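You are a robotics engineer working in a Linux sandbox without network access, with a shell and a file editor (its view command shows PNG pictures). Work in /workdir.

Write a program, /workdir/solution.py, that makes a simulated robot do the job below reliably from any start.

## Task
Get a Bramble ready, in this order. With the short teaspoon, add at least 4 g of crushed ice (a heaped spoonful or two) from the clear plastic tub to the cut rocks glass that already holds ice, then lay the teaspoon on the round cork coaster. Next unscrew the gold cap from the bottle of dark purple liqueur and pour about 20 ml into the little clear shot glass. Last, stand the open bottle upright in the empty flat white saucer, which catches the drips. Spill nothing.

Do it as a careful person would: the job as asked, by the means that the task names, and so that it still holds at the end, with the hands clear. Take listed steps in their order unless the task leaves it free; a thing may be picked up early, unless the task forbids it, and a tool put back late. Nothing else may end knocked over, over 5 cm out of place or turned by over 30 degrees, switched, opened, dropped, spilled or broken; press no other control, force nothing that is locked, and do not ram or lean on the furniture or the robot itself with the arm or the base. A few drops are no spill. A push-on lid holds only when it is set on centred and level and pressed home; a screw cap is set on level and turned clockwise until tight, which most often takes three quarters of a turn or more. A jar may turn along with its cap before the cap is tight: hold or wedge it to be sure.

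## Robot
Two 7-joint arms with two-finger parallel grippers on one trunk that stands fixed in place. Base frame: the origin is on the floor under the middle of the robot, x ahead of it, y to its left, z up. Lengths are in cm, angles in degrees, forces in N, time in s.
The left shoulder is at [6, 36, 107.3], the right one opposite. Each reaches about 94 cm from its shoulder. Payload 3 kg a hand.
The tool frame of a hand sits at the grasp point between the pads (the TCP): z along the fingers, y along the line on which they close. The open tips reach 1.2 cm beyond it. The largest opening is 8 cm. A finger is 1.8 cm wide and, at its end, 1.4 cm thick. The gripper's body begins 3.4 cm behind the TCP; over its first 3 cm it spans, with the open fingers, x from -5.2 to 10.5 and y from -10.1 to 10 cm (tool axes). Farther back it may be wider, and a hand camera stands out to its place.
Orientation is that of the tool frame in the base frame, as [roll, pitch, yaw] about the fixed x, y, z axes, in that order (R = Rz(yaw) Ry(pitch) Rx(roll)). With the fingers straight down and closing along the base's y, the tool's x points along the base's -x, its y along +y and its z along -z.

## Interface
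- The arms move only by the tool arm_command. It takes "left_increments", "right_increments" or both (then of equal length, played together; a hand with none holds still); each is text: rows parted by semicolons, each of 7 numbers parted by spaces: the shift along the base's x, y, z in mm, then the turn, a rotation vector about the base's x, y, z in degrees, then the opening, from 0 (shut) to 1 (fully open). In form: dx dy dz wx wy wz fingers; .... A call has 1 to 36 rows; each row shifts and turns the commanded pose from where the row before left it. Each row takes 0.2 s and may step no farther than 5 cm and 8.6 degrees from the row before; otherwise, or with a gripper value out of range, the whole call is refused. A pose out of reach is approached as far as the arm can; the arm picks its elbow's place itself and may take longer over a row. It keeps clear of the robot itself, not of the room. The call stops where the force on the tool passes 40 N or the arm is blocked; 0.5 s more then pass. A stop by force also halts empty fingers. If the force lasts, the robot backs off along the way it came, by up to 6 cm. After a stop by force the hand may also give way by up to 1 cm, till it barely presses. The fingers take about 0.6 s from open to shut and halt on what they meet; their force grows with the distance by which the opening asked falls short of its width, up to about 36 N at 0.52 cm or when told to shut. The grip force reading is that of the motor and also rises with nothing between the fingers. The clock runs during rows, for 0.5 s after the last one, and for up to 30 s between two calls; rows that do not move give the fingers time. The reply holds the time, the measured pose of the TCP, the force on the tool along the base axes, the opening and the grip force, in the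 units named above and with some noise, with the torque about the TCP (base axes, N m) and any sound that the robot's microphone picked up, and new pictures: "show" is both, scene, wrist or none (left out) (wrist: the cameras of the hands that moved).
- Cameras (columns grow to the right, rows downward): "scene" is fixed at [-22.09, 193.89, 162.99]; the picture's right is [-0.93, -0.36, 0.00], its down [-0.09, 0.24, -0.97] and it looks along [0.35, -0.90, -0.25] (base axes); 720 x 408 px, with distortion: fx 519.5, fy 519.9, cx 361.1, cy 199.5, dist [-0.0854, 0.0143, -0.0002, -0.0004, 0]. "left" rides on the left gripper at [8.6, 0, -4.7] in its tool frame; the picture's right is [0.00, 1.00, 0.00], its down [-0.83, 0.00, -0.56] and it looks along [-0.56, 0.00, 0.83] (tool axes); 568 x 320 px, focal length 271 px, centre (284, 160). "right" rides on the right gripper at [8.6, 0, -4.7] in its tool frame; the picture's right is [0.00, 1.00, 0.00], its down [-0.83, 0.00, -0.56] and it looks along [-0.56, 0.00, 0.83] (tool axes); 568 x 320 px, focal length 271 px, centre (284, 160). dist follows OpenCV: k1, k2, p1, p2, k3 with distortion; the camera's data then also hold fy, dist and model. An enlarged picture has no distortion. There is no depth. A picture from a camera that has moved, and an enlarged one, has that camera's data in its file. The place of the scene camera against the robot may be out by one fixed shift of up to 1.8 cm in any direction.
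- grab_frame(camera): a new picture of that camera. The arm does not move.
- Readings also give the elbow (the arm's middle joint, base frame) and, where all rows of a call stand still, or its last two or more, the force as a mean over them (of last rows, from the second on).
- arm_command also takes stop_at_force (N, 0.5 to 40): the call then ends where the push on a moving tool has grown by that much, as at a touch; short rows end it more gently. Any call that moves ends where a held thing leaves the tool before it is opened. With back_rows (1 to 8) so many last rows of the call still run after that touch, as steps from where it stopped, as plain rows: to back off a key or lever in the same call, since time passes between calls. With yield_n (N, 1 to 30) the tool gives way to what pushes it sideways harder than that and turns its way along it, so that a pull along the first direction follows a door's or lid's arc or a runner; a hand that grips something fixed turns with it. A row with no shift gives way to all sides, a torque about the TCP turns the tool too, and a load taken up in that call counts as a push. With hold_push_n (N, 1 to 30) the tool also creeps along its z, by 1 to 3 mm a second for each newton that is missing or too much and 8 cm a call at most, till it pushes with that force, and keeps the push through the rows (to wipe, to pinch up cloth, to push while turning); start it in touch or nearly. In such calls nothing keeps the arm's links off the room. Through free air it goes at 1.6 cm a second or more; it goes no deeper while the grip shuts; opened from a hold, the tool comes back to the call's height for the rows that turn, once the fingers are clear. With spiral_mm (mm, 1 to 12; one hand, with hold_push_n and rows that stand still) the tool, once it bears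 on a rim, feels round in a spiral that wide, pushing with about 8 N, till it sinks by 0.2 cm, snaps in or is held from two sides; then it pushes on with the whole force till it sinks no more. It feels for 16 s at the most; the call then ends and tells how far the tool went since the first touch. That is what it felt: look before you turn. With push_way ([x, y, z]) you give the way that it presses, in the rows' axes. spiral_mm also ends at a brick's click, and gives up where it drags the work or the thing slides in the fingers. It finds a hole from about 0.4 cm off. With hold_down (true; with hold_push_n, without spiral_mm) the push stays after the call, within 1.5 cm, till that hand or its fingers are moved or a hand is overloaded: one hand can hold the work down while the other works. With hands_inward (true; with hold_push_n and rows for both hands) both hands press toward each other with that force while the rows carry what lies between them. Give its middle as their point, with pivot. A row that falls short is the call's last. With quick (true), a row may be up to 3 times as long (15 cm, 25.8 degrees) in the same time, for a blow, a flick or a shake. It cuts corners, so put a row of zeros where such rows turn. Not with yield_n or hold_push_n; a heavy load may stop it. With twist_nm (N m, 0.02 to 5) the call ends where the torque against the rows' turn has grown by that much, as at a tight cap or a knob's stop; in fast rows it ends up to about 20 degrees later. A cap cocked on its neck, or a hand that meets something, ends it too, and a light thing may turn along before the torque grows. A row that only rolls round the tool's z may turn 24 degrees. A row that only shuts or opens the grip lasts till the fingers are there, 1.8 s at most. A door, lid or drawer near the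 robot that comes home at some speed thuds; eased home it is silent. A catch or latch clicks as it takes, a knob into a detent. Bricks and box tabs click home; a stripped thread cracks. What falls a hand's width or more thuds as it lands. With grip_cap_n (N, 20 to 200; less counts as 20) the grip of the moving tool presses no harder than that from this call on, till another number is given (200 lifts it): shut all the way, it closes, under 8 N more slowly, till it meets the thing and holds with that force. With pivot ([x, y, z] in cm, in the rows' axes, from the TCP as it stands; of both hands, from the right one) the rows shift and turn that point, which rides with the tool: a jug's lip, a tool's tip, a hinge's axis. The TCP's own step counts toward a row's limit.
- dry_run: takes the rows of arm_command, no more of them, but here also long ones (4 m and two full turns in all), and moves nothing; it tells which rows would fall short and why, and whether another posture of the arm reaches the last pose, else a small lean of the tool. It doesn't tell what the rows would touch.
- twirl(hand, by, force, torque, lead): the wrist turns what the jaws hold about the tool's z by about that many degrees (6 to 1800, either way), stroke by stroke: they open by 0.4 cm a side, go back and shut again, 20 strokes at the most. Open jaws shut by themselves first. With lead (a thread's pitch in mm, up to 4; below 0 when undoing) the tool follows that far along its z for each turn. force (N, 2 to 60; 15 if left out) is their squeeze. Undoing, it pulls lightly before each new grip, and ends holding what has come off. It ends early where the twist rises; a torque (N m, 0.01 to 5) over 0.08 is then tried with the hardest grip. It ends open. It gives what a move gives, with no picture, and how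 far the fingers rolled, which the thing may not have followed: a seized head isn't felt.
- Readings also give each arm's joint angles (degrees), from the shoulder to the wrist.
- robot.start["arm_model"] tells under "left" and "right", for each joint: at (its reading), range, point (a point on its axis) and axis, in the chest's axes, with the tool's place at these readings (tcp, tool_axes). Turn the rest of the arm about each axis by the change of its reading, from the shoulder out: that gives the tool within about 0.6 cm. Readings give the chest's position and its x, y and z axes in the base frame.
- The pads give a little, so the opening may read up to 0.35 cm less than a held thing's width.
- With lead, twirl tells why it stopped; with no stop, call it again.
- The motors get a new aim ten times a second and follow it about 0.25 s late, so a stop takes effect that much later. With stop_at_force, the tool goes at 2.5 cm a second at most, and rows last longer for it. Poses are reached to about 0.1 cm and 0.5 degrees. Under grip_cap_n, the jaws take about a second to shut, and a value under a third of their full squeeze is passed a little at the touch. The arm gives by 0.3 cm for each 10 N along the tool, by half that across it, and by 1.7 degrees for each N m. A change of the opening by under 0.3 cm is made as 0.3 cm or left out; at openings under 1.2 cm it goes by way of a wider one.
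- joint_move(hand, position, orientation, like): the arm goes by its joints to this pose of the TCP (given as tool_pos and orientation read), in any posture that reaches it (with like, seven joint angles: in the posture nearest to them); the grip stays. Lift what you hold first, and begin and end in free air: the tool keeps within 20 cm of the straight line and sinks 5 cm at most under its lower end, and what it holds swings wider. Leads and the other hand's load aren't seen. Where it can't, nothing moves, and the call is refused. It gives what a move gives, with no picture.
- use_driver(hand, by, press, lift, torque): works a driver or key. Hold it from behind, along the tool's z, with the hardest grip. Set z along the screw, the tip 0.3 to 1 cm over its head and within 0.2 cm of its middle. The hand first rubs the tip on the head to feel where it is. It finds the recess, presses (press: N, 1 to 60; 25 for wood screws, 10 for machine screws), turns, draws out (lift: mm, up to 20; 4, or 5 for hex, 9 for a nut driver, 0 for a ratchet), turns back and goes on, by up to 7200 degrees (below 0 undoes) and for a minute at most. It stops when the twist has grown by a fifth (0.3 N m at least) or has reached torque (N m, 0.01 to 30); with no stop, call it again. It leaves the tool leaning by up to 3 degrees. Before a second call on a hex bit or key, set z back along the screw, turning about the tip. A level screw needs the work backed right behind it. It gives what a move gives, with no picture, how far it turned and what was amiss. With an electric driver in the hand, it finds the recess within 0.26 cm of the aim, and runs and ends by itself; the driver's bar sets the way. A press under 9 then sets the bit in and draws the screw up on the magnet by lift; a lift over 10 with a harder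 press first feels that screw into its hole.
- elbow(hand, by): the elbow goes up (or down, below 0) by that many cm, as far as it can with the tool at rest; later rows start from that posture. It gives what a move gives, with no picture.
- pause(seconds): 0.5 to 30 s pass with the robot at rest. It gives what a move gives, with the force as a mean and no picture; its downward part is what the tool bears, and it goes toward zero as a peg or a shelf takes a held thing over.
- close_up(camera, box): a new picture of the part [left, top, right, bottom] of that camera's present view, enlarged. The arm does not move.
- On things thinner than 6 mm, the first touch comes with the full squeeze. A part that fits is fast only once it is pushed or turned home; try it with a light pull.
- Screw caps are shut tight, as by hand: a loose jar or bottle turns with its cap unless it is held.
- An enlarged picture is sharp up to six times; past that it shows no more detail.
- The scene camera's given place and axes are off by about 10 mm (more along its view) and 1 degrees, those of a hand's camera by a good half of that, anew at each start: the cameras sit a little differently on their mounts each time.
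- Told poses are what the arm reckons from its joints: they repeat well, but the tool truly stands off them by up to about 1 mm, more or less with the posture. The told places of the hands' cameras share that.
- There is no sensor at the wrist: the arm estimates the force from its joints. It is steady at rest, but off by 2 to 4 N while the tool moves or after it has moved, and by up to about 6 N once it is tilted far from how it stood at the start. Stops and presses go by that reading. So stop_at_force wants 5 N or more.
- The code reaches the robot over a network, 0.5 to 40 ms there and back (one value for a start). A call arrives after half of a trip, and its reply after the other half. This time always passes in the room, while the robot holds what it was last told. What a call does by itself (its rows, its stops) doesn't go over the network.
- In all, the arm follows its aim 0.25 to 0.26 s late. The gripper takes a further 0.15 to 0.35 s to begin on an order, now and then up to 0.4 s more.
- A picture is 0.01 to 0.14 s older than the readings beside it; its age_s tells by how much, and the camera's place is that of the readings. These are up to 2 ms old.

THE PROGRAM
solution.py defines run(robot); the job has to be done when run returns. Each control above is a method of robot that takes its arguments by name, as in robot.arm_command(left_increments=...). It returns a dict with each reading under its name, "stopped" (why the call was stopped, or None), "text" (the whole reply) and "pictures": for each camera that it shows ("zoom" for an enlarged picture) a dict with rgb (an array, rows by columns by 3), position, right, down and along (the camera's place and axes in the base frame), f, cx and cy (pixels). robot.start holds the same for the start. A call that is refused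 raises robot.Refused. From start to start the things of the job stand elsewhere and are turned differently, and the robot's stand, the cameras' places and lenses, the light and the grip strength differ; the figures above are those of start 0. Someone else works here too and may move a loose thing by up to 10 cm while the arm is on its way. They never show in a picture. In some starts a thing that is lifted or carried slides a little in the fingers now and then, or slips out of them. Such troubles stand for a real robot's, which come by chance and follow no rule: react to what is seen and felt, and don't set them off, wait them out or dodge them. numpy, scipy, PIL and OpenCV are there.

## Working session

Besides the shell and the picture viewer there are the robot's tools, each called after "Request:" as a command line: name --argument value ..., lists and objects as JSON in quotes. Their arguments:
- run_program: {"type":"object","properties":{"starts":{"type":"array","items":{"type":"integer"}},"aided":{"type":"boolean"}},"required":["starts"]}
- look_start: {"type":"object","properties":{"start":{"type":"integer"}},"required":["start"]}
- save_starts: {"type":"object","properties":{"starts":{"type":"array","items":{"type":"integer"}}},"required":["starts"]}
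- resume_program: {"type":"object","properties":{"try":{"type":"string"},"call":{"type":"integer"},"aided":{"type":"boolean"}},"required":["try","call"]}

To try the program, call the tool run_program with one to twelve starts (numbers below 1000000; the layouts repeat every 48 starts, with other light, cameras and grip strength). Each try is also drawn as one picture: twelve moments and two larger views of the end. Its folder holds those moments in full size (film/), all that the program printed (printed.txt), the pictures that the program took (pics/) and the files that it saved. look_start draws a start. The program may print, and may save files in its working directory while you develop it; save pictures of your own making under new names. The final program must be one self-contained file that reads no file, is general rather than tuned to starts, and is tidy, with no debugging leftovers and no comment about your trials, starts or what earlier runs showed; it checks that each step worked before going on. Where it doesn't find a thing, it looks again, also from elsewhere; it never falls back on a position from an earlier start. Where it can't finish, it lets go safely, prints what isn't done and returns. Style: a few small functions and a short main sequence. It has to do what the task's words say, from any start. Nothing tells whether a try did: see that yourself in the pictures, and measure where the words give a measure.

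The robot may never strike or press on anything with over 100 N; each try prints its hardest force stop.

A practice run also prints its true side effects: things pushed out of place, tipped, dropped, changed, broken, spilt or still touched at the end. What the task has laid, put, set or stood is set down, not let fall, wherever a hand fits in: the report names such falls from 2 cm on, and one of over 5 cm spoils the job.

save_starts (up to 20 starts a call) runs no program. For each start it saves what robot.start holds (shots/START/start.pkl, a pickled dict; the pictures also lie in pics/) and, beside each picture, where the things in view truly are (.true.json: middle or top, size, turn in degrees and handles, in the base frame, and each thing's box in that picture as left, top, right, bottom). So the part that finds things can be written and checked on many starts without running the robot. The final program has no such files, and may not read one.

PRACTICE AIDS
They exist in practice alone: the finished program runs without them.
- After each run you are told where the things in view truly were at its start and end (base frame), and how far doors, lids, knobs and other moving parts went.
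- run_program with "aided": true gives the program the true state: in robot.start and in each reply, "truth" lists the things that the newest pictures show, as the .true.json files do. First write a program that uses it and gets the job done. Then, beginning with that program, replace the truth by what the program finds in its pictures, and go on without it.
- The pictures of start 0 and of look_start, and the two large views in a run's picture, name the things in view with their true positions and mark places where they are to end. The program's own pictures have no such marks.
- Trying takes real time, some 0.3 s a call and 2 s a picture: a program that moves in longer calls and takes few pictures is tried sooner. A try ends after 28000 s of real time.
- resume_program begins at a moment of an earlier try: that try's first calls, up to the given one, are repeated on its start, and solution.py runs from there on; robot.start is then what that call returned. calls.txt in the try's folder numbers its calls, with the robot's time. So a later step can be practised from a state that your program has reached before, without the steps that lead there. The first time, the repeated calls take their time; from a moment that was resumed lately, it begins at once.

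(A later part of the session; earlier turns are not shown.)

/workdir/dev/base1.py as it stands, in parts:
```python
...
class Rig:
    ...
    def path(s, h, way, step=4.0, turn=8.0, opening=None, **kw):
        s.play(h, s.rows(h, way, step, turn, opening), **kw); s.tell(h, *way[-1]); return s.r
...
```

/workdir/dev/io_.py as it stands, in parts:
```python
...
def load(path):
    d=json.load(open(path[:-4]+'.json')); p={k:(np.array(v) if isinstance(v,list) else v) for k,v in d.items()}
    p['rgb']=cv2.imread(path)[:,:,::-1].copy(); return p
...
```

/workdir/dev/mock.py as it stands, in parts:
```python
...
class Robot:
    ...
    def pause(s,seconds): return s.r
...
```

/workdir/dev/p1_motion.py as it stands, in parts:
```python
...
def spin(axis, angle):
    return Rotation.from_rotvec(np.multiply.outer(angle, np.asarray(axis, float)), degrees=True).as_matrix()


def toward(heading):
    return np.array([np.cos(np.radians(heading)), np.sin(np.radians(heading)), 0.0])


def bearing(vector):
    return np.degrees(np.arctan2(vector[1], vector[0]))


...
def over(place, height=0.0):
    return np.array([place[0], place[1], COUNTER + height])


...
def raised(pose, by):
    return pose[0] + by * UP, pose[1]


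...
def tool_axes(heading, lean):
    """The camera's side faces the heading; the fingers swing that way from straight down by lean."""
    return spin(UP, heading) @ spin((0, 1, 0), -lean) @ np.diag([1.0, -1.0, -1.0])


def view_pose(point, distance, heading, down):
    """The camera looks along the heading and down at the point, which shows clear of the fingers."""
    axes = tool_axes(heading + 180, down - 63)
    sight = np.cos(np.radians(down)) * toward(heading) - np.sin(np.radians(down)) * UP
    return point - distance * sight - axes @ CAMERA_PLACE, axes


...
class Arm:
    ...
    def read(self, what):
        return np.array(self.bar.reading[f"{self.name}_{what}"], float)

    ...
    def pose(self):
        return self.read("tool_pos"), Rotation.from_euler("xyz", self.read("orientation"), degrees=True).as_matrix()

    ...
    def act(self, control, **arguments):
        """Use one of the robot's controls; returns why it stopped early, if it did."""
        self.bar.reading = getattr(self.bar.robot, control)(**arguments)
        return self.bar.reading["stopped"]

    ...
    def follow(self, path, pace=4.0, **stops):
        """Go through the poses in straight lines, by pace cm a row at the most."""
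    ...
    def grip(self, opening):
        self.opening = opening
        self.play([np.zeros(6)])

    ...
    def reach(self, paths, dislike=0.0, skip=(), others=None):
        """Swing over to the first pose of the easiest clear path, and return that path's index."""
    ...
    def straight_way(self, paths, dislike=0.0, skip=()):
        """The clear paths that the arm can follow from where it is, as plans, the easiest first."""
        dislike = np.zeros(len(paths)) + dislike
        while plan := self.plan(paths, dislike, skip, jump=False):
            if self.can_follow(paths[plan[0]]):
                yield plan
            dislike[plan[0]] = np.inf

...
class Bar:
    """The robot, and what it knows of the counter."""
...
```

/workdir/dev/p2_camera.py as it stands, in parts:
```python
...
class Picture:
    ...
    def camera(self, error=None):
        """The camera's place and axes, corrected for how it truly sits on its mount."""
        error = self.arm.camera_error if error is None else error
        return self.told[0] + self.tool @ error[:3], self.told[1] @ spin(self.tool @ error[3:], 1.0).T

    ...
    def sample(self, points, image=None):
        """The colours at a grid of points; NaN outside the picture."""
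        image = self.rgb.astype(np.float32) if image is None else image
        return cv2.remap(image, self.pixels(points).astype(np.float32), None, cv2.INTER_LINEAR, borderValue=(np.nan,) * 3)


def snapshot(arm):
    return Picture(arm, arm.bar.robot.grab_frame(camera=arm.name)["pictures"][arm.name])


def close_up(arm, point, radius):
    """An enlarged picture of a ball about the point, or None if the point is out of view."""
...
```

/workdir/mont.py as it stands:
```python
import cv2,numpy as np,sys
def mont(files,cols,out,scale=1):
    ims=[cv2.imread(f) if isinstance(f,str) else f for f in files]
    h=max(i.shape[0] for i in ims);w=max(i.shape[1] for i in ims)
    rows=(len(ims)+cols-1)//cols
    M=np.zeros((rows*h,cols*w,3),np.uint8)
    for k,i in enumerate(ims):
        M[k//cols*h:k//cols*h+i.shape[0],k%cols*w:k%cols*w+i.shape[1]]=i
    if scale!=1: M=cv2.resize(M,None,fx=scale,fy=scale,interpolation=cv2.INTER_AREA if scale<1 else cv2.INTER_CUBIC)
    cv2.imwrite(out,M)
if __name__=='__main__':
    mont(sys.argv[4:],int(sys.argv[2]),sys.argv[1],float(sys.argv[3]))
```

View /workdir/v/a.png

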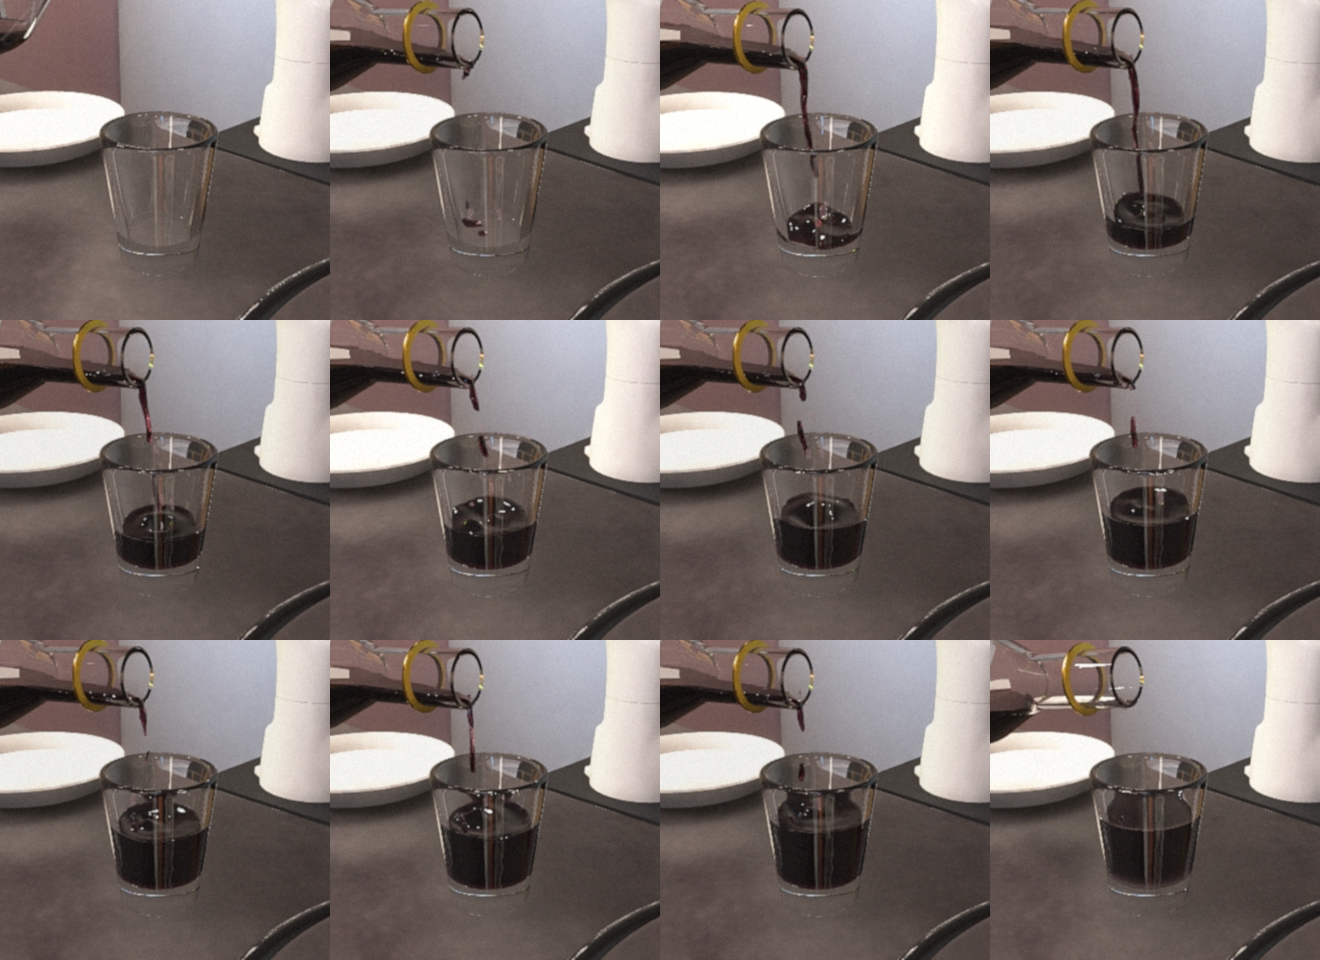

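View /workdir/v/b.png

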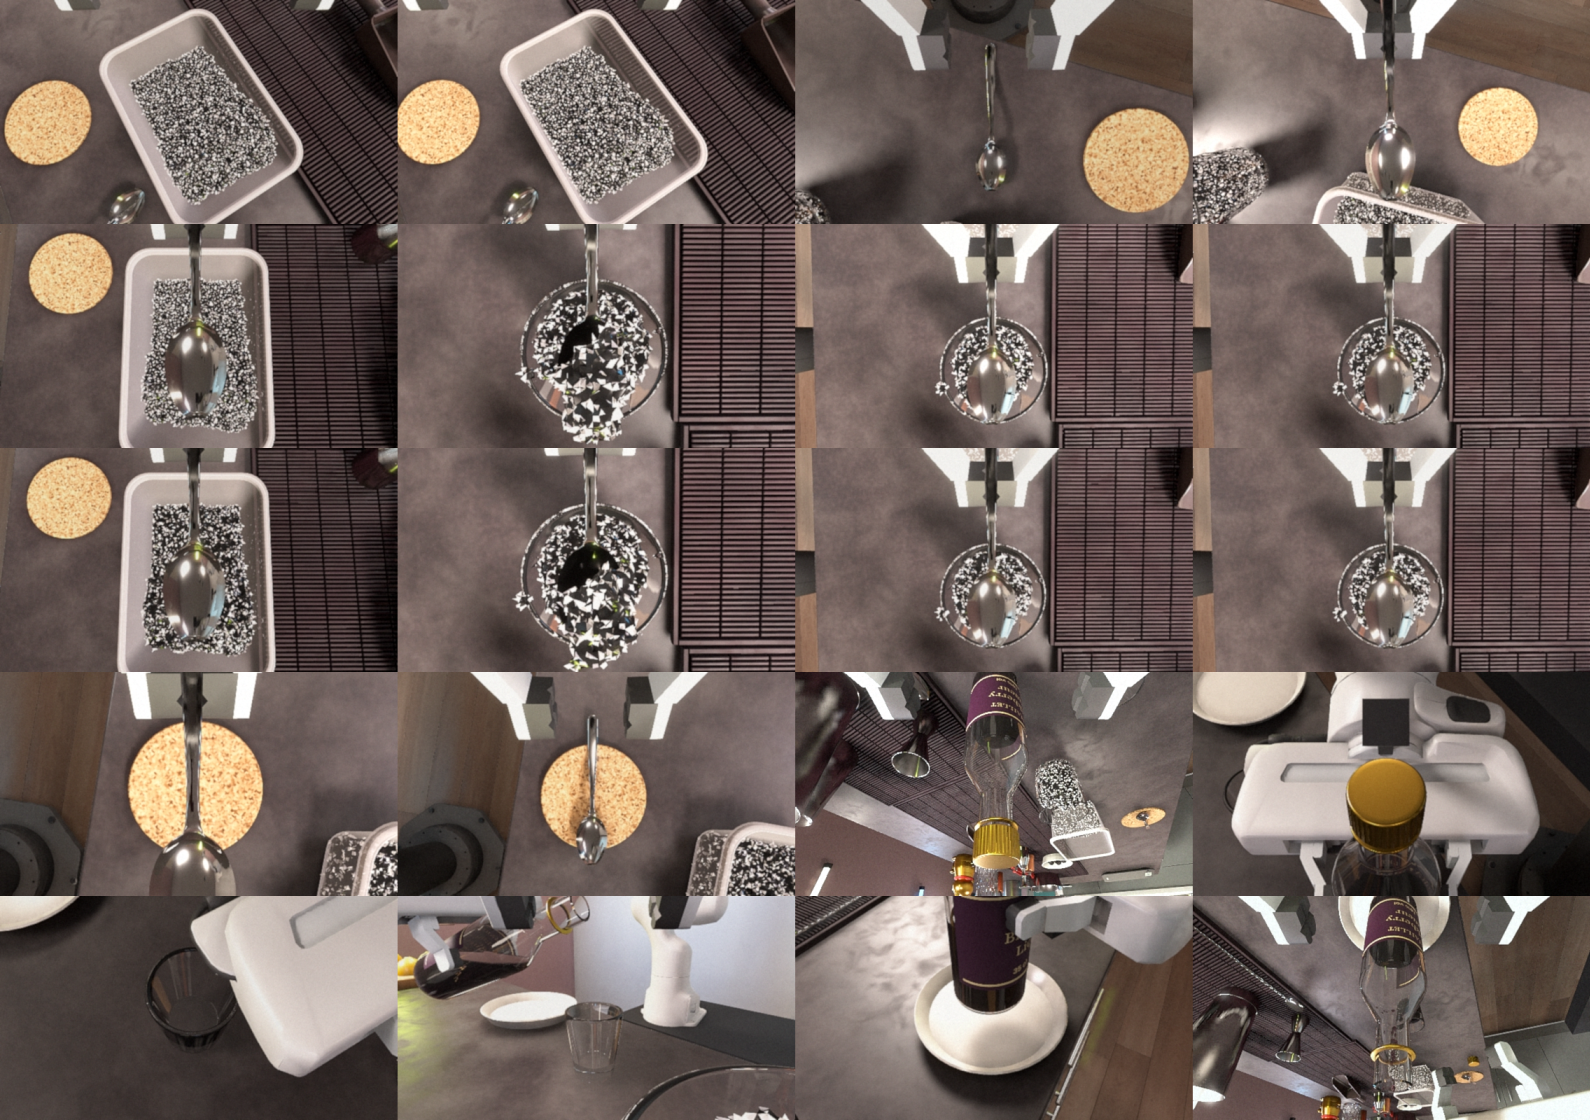

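```bash
cd /workdir && python3 - <<'E'
import cv2,numpy as np
from mont import mont
ims=[]
for s in (0,3,8,12,17,21):
    for c in('left','right'):
        ims.append(np.ascontiguousarray(cv2.imread(f'shots/{s}/pics/000_{c}.png')[::-1,::-1][::-1,::-1]))
mont(ims,4,'v/a.png',.75)
im=cv2.imread('runs/013_start0/pics/047_zoom.png'); im2=cv2.imread('runs/013_start0/pics/074_left.png');im3=cv2.imread('runs/013_start0/pics/102_zoom.png')
mont([im,im2],2,'v/b.png',1.4)
E
cat runs/013_start0/calls.txt | sed -n '1,5p;220,260p' | cut -c1-150
```

```text
1 2.8 s joint_move
2 2.8 s dry_run
3 4.2 s arm_command
4 6.7 s joint_move
5 6.7 s dry_run
220 268.6 s dry_run
221 270.1 s arm_command
222 270.1 s dry_run
223 271.6 s arm_command
224 274.5 s joint_move
225 274.5 s dry_run
226 275.2 s arm_command
```

View /workdir/v/a.png

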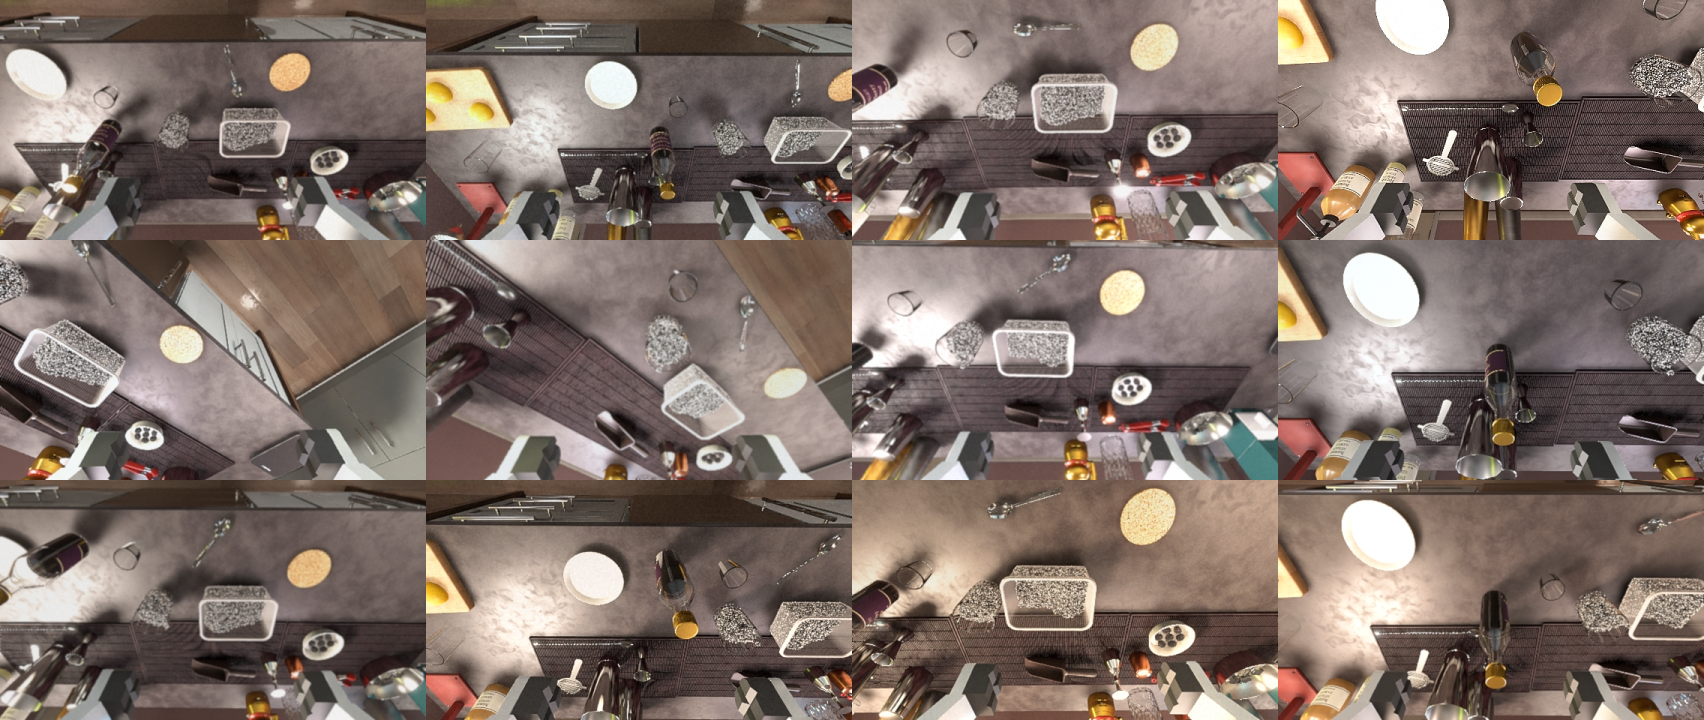

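View /workdir/v/b.png

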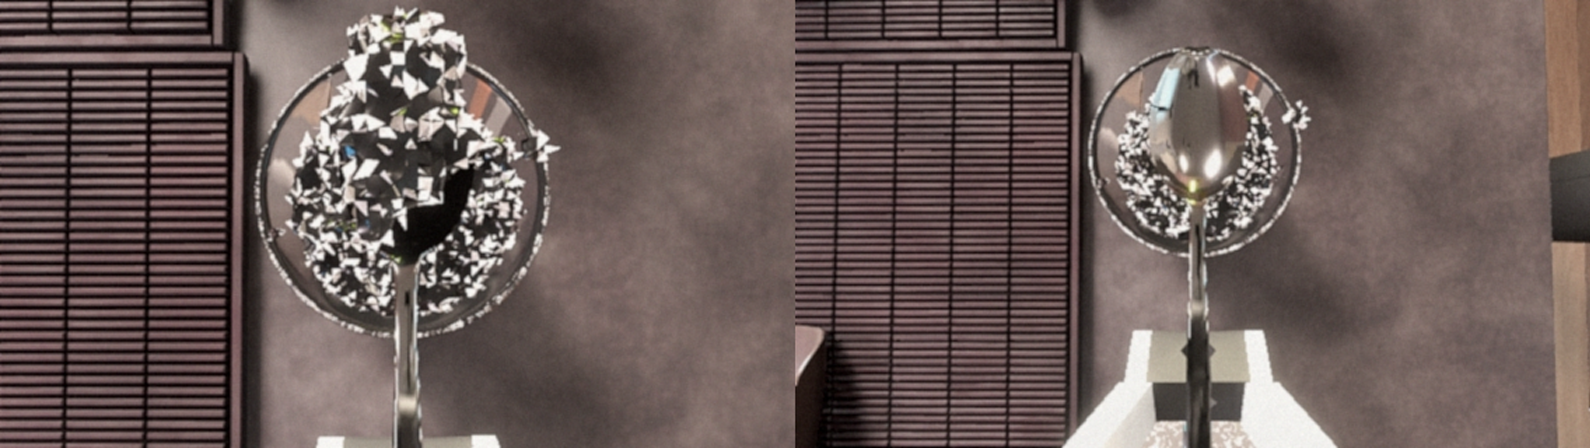

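```bash
cd /workdir && cat > dev/e8.py <<'E'

import pickle
def run(robot):
    st=dict(pickle.load(open('/workdir/shots/0/start.pkl','rb'))); now=robot.start
    class R:
        start=st; Refused=robot.Refused
        def __getattr__(s,n): return getattr(robot,n)
    bar=Bar(R()); bar.reading=robot.pause(seconds=.5); arm=bar.arms[0]
    bar.places={'tub':(72,25,90),'rocks glass':(71.7,3.7,0),'bottle':(56.8,-30.1,0)}
    g=(61.2,-12.6,0)
    for h,d in ((-135,8),(-100,20),(-150,35)):
        try:
            arm.reach([[view_pose(over(g,3.5),30,h,d)]]); close_up(arm,over(g,3),4.5)
        except Setback as e: print(e)
    paths=[[(over(g,16),tool_axes(h,0)),(over(g,4.6),tool_axes(h,0))] for h in range(0,360,15)]
    i=arm.reach(paths); arm.follow(paths[i][1:],pace=1.5); arm.grip(0); print(arm.read('width'))
    arm.follow([raised(arm.pose,25)],pace=2)
    A=arm.pose[1]
    paths=[[(np.array([50,5,125.]),A),(np.array([50,5,125.]),spin(toward(h),60)@A),(np.array([50,5,125.]),spin(toward(h),125)@A)] for h in range(0,360,15)]
    i=next(arm.straight_way(paths))[0]; arm.follow(paths[i]); arm.act('pause',seconds=4); snapshot(arm)
E
cat dev/p1_motion.py dev/p2_camera.py dev/trace.py dev/e8.py > solution.py
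```

```text
(no output)
```

Request:
resume_program --try "013_start0" --call 226

```text
start 0: the program crashed; ended at 293 s after 13 calls; force stops 0; side effects: tasting glass was pushed out of place; tasting glass is still touched; picture: runs/014_start0/film.png
truly, at the start (base frame, cm): teaspoon middle [56.4, 19.3, 90.7], turned 16.0 degrees; ice tub middle [72.0, 25.0, 94.3], turned 90.0 degrees; cut rocks glass middle [71.7, 3.7, 94.8], turned -85.0 degrees; spare coaster middle [56.6, 33.9, 90.3], turned 150.0 degrees; blackberry liqueur bottle middle [73.4, -16.3, 101.1], turned -77.0 degrees; shot glass middle [61.2, -12.6, 93.0], turned 30.0 degrees; lemon slice dish middle [56.8, -30.1, 90.9], turned -125.0 degrees; lid middle [73.4, -16.3, 111.6], turned -77.0 degrees
truly, at the end (base frame, cm): teaspoon middle [56.4, 34.5, 91.2], turned -81.0 degrees; ice tub middle [72.0, 25.0, 94.3], turned 90.0 degrees; cut rocks glass middle [71.7, 3.7, 94.8], turned -85.0 degrees; spare coaster middle [56.6, 33.8, 90.3], turned 149.0 degrees; blackberry liqueur bottle middle [56.9, -30.1, 101.6], turned -71.0 degrees; shot glass middle [61.2, -12.5, 116.4], turned 30.0 degrees; lemon slice dish middle [56.8, -30.1, 90.9], turned -125.0 degrees; spirit measure middle [84.5, -17.5, 95.4], turned 90.0 degrees; steel shaker middle [89.5, -27.5, 99.8], turned 90.0 degrees; bar spoon middle [81.6, -34.5, 91.4], turned 91.0 degrees; lid middle [53.3, 19.3, 91.0], turned -96.0 degrees; lemon half middle [58.0, -75.0, 94.0], turned 140.0 degrees
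truly, parts that move: top bar drawer unit drawer slides from 0 (shut) to 475 (open) mm: 0 at the start, 0 to 0 on the way, 0 at the end
  plan FAILED run left 1 [-23.3 -22.   -8.8 104.5  -3.4  97.3   2.8]
     n 6 finite 6 bad [0 0 0 0 0] e.g. [  20.1   35.5  -11.2   63.9   52.9  112.2 -119.2] [10.6 19.4 58.1 57.9  2.6]
     n 6 finite 6 bad [0 0 0 0 0] e.g. [  18.7   43.1  -10.4   55.1   53.9  112.8 -118.1] [ 7.9 16.7 59.4 49.1  2. ]
     n 6 finite 6 bad [0 0 0 0 0] e.g. [  16.6   53.6   -8.9   41.1   55.3  114.7 -114.9] [ 5.6 14.1 61.9 35.1  1.1]
     n 6 finite 6 bad [0 0 0 0 0] e.g. [  12.4   70.3   -2.1   15.8   53.8  118.3 -107. ] [ 4.  11.3 65.2  9.8  0.7]
the left arm has no clear way
  plan run left 0/1 end [ 64.4   5.8 106.2] q [  13.   18.    5.  102.   47.   63. -106.] ease [ 3.9 12.5 57.  71.7  3.7] cpu 0.0
  plan FAILED run left 1 [ 10.7  12.7   6.1  86.7  42.5  78.4 -91.5]
     n 10 finite 10 bad [0 0 0 0 0] e.g. [ 11.   13.3   7.2  84.9  39.6  81.7 -95. ] [21.  29.6 57.1 78.9  3.6]
     n 7 finite 7 bad [0 0 0 0 0] e.g. [  14.2   25.6   15.    64.2   17.9  105.4 -118.7] [20.3 29.8 50.  58.2  2.4]
     n 7 finite 7 bad [0 0 0 0 0] e.g. [  16.    35.    15.    52.5   16.1  107.6 -117.5] [18.2 27.8 50.4 46.5  1.7]
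     n 7 finite 0 bad [0 0 0 0 7] e.g. [  19.4   51.9   16.1   26.5   13.   115.9 -114.5] [16.  23.6 51.1 20.5  0. ]
the left arm has no clear way
  plan run left 3/24 end [ 61.2 -12.6  94.6] q [ 42.  41.  -0.  77.   0.  62. -94.] ease [ 5.1  8.1 35.8 58.2  2.5] cpu 0.3
4.75
Traceback (most recent call last):
  File "solution.py", line 512, in run
    arm.follow([raised(arm.pose,25)],pace=2)
    ~~~~~~~~~~^^^^^^^^^^^^^^^^^^^^^^^^^^^^^^
  File "solution.py", line 316, in follow
    raise Setback(f"the {self.name} arm did not get there: {stopped or 'it fell short'}")
<run_path>.Setback: the left arm did not get there: it fell short
```

```bash
cd /workdir && sed -i 's/arm.follow(\[raised(arm.pose,25)\],pace=2)/arm.follow([raised(arm.pose,13),(np.array([50,5,118.]),arm.pose[1])],pace=2)/; s/((-135,8),(-100,20),(-150,35))/()/' dev/e8.py && cat dev/p1_motion.py dev/p2_camera.py dev/trace.py dev/e8.py > solution.py
```

```text
(no output)
```

Request:
resume_program --try "013_start0" --call 226

```text
start 0: the program ran to its end; ended at 299 s after 11 calls; force stops 0; side effects: tasting glass tipped; spilled 25 ml or g; tasting glass was pushed out of place; tasting glass is still touched; something was spilt; picture: runs/015_start0/film.png
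truly, at the start (base frame, cm): teaspoon middle [56.4, 19.3, 90.7], turned 16.0 degrees; ice tub middle [72.0, 25.0, 94.3], turned 90.0 degrees; cut rocks glass middle [71.7, 3.7, 94.8], turned -85.0 degrees; spare coaster middle [56.6, 33.9, 90.3], turned 150.0 degrees; blackberry liqueur bottle middle [73.4, -16.3, 101.1], turned -77.0 degrees; shot glass middle [61.2, -12.6, 93.0], turned 30.0 degrees; lemon slice dish middle [56.8, -30.1, 90.9], turned -125.0 degrees; lid middle [73.4, -16.3, 111.6], turned -77.0 degrees
truly, at the end (base frame, cm): teaspoon middle [56.4, 34.5, 91.2], turned -81.0 degrees; ice tub middle [72.0, 25.0, 94.3], turned 90.0 degrees; cut rocks glass middle [71.7, 3.7, 94.8], turned -85.0 degrees; spare coaster middle [56.6, 33.8, 90.3], turned 149.0 degrees; blackberry liqueur bottle middle [56.9, -30.1, 101.6], turned -71.0 degrees; shot glass middle [49.0, 4.1, 125.9], turned -110.0 degrees; lemon slice dish middle [56.8, -30.1, 90.9], turned -125.0 degrees; lid middle [53.3, 19.3, 91.0], turned -96.0 degrees; lemon half middle [58.0, -75.0, 94.0], turned 140.0 degrees
  plan run left 9/24 end [ 61.2 -12.6  94.6] q [36. 41.  8. 77. -6. 63. -1.] ease [ 5.2  8.1 35.8 57.9  2.5] cpu 0.3
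4.66
  plan run left 9/24 end [ 50.   5. 125.] q [  9.  20.   4. 110. 102. 134. -24.] ease [ 7.  15.1 44.7 45.4  3.9] cpu 0.1
```

```bash
cd /workdir && cat > dev/data.py <<'E'
import pickle,cv2,numpy as np,glob,sys,types
def lib(*parts):
    g={}
    exec(compile(''.join(open(f'/workdir/dev/{p}.py').read() for p in parts),'lib','exec'),g); return g
class FakeArm:
    def __init__(s,name): s.name=name; s.camera_error=np.zeros(6); s.held=None; s.hold=None
    def read(s,what): return s.width
def shots(run,G):
    S=pickle.load(open(f'{run}/shots.pkl','rb')); arms={n:FakeArm(n) for n in('left','right')}
    for s in S:
        a=arms[s['hand']]; a.pose=s['pose']; a.width=s['width']; a.held=s['held']; a.hold=s['hold']
        s['P']=G['Picture'](a,{**s['pic'],'rgb':cv2.imdecode(s['pic']['rgb'],1)})
    return S,arms
E
cat > t6.py <<'E'
import sys; sys.path.insert(0,'dev')
from data import *; from mont import mont
G=lib('p1_motion','p2_camera'); globals().update(G)
S,arms=shots('runs/013_start0',G); L=[s for s in S if s['tag']=='level']
g=(61.2,-12.6); ref=L[0]['P']; h=bearing(ref.camera()[0]-over(g))
z=np.arange(0,6,.04); th=np.arange(-70,71,2)
W=np.array([[over(g,zz)+(1.8+.108*zz)*toward(h+t) for t in th] for zz in z])
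before=ref.sample(W).mean(2); ims=[]
for s in L[-12:]:
    now=s['P'].sample(W); r=np.log((now.mean(2)+5)/(before+5))
    d=np.clip(r[6:]-r[:-6],-.3,.3).mean(1); k=d.argmax(); lv=z[k+3]; dep=lv-1.35
    print('level %.2f step %.2f ml %.1f'%(lv,d[k],np.pi*dep*(1.6+.065*dep)**2),'below %.2f'%r[max(k-6,0):k].mean())
    ims+= [np.vstack([np.clip(now[::-1,:,::-1]*2,0,255),np.dstack([np.clip(200+r[::-1]*160,0,255)]*3)]).astype(np.uint8)]
mont(ims,12,'v/a.png',1.8)
E
python3 t6.py
```

```text
level 5.48 step 0.02 ml 45.3 below 0.01
level 2.72 step 0.06 ml 12.3 below -0.08
level 2.08 step 0.10 ml 6.2 below -0.58
level 2.48 step 0.23 ml 9.9 below -0.88
level 2.80 step 0.21 ml 13.1 below -0.92
level 3.08 step 0.20 ml 15.9 below -0.82
level 3.32 step 0.25 ml 18.5 below -0.86
level 3.52 step 0.25 ml 20.7 below -0.84
level 3.76 step 0.25 ml 23.4 below -0.88
level 3.88 step 0.24 ml 24.7 below -0.86
level 4.08 step 0.22 ml 27.1 below -0.89
level 4.12 step 0.23 ml 27.6 below -0.78
```

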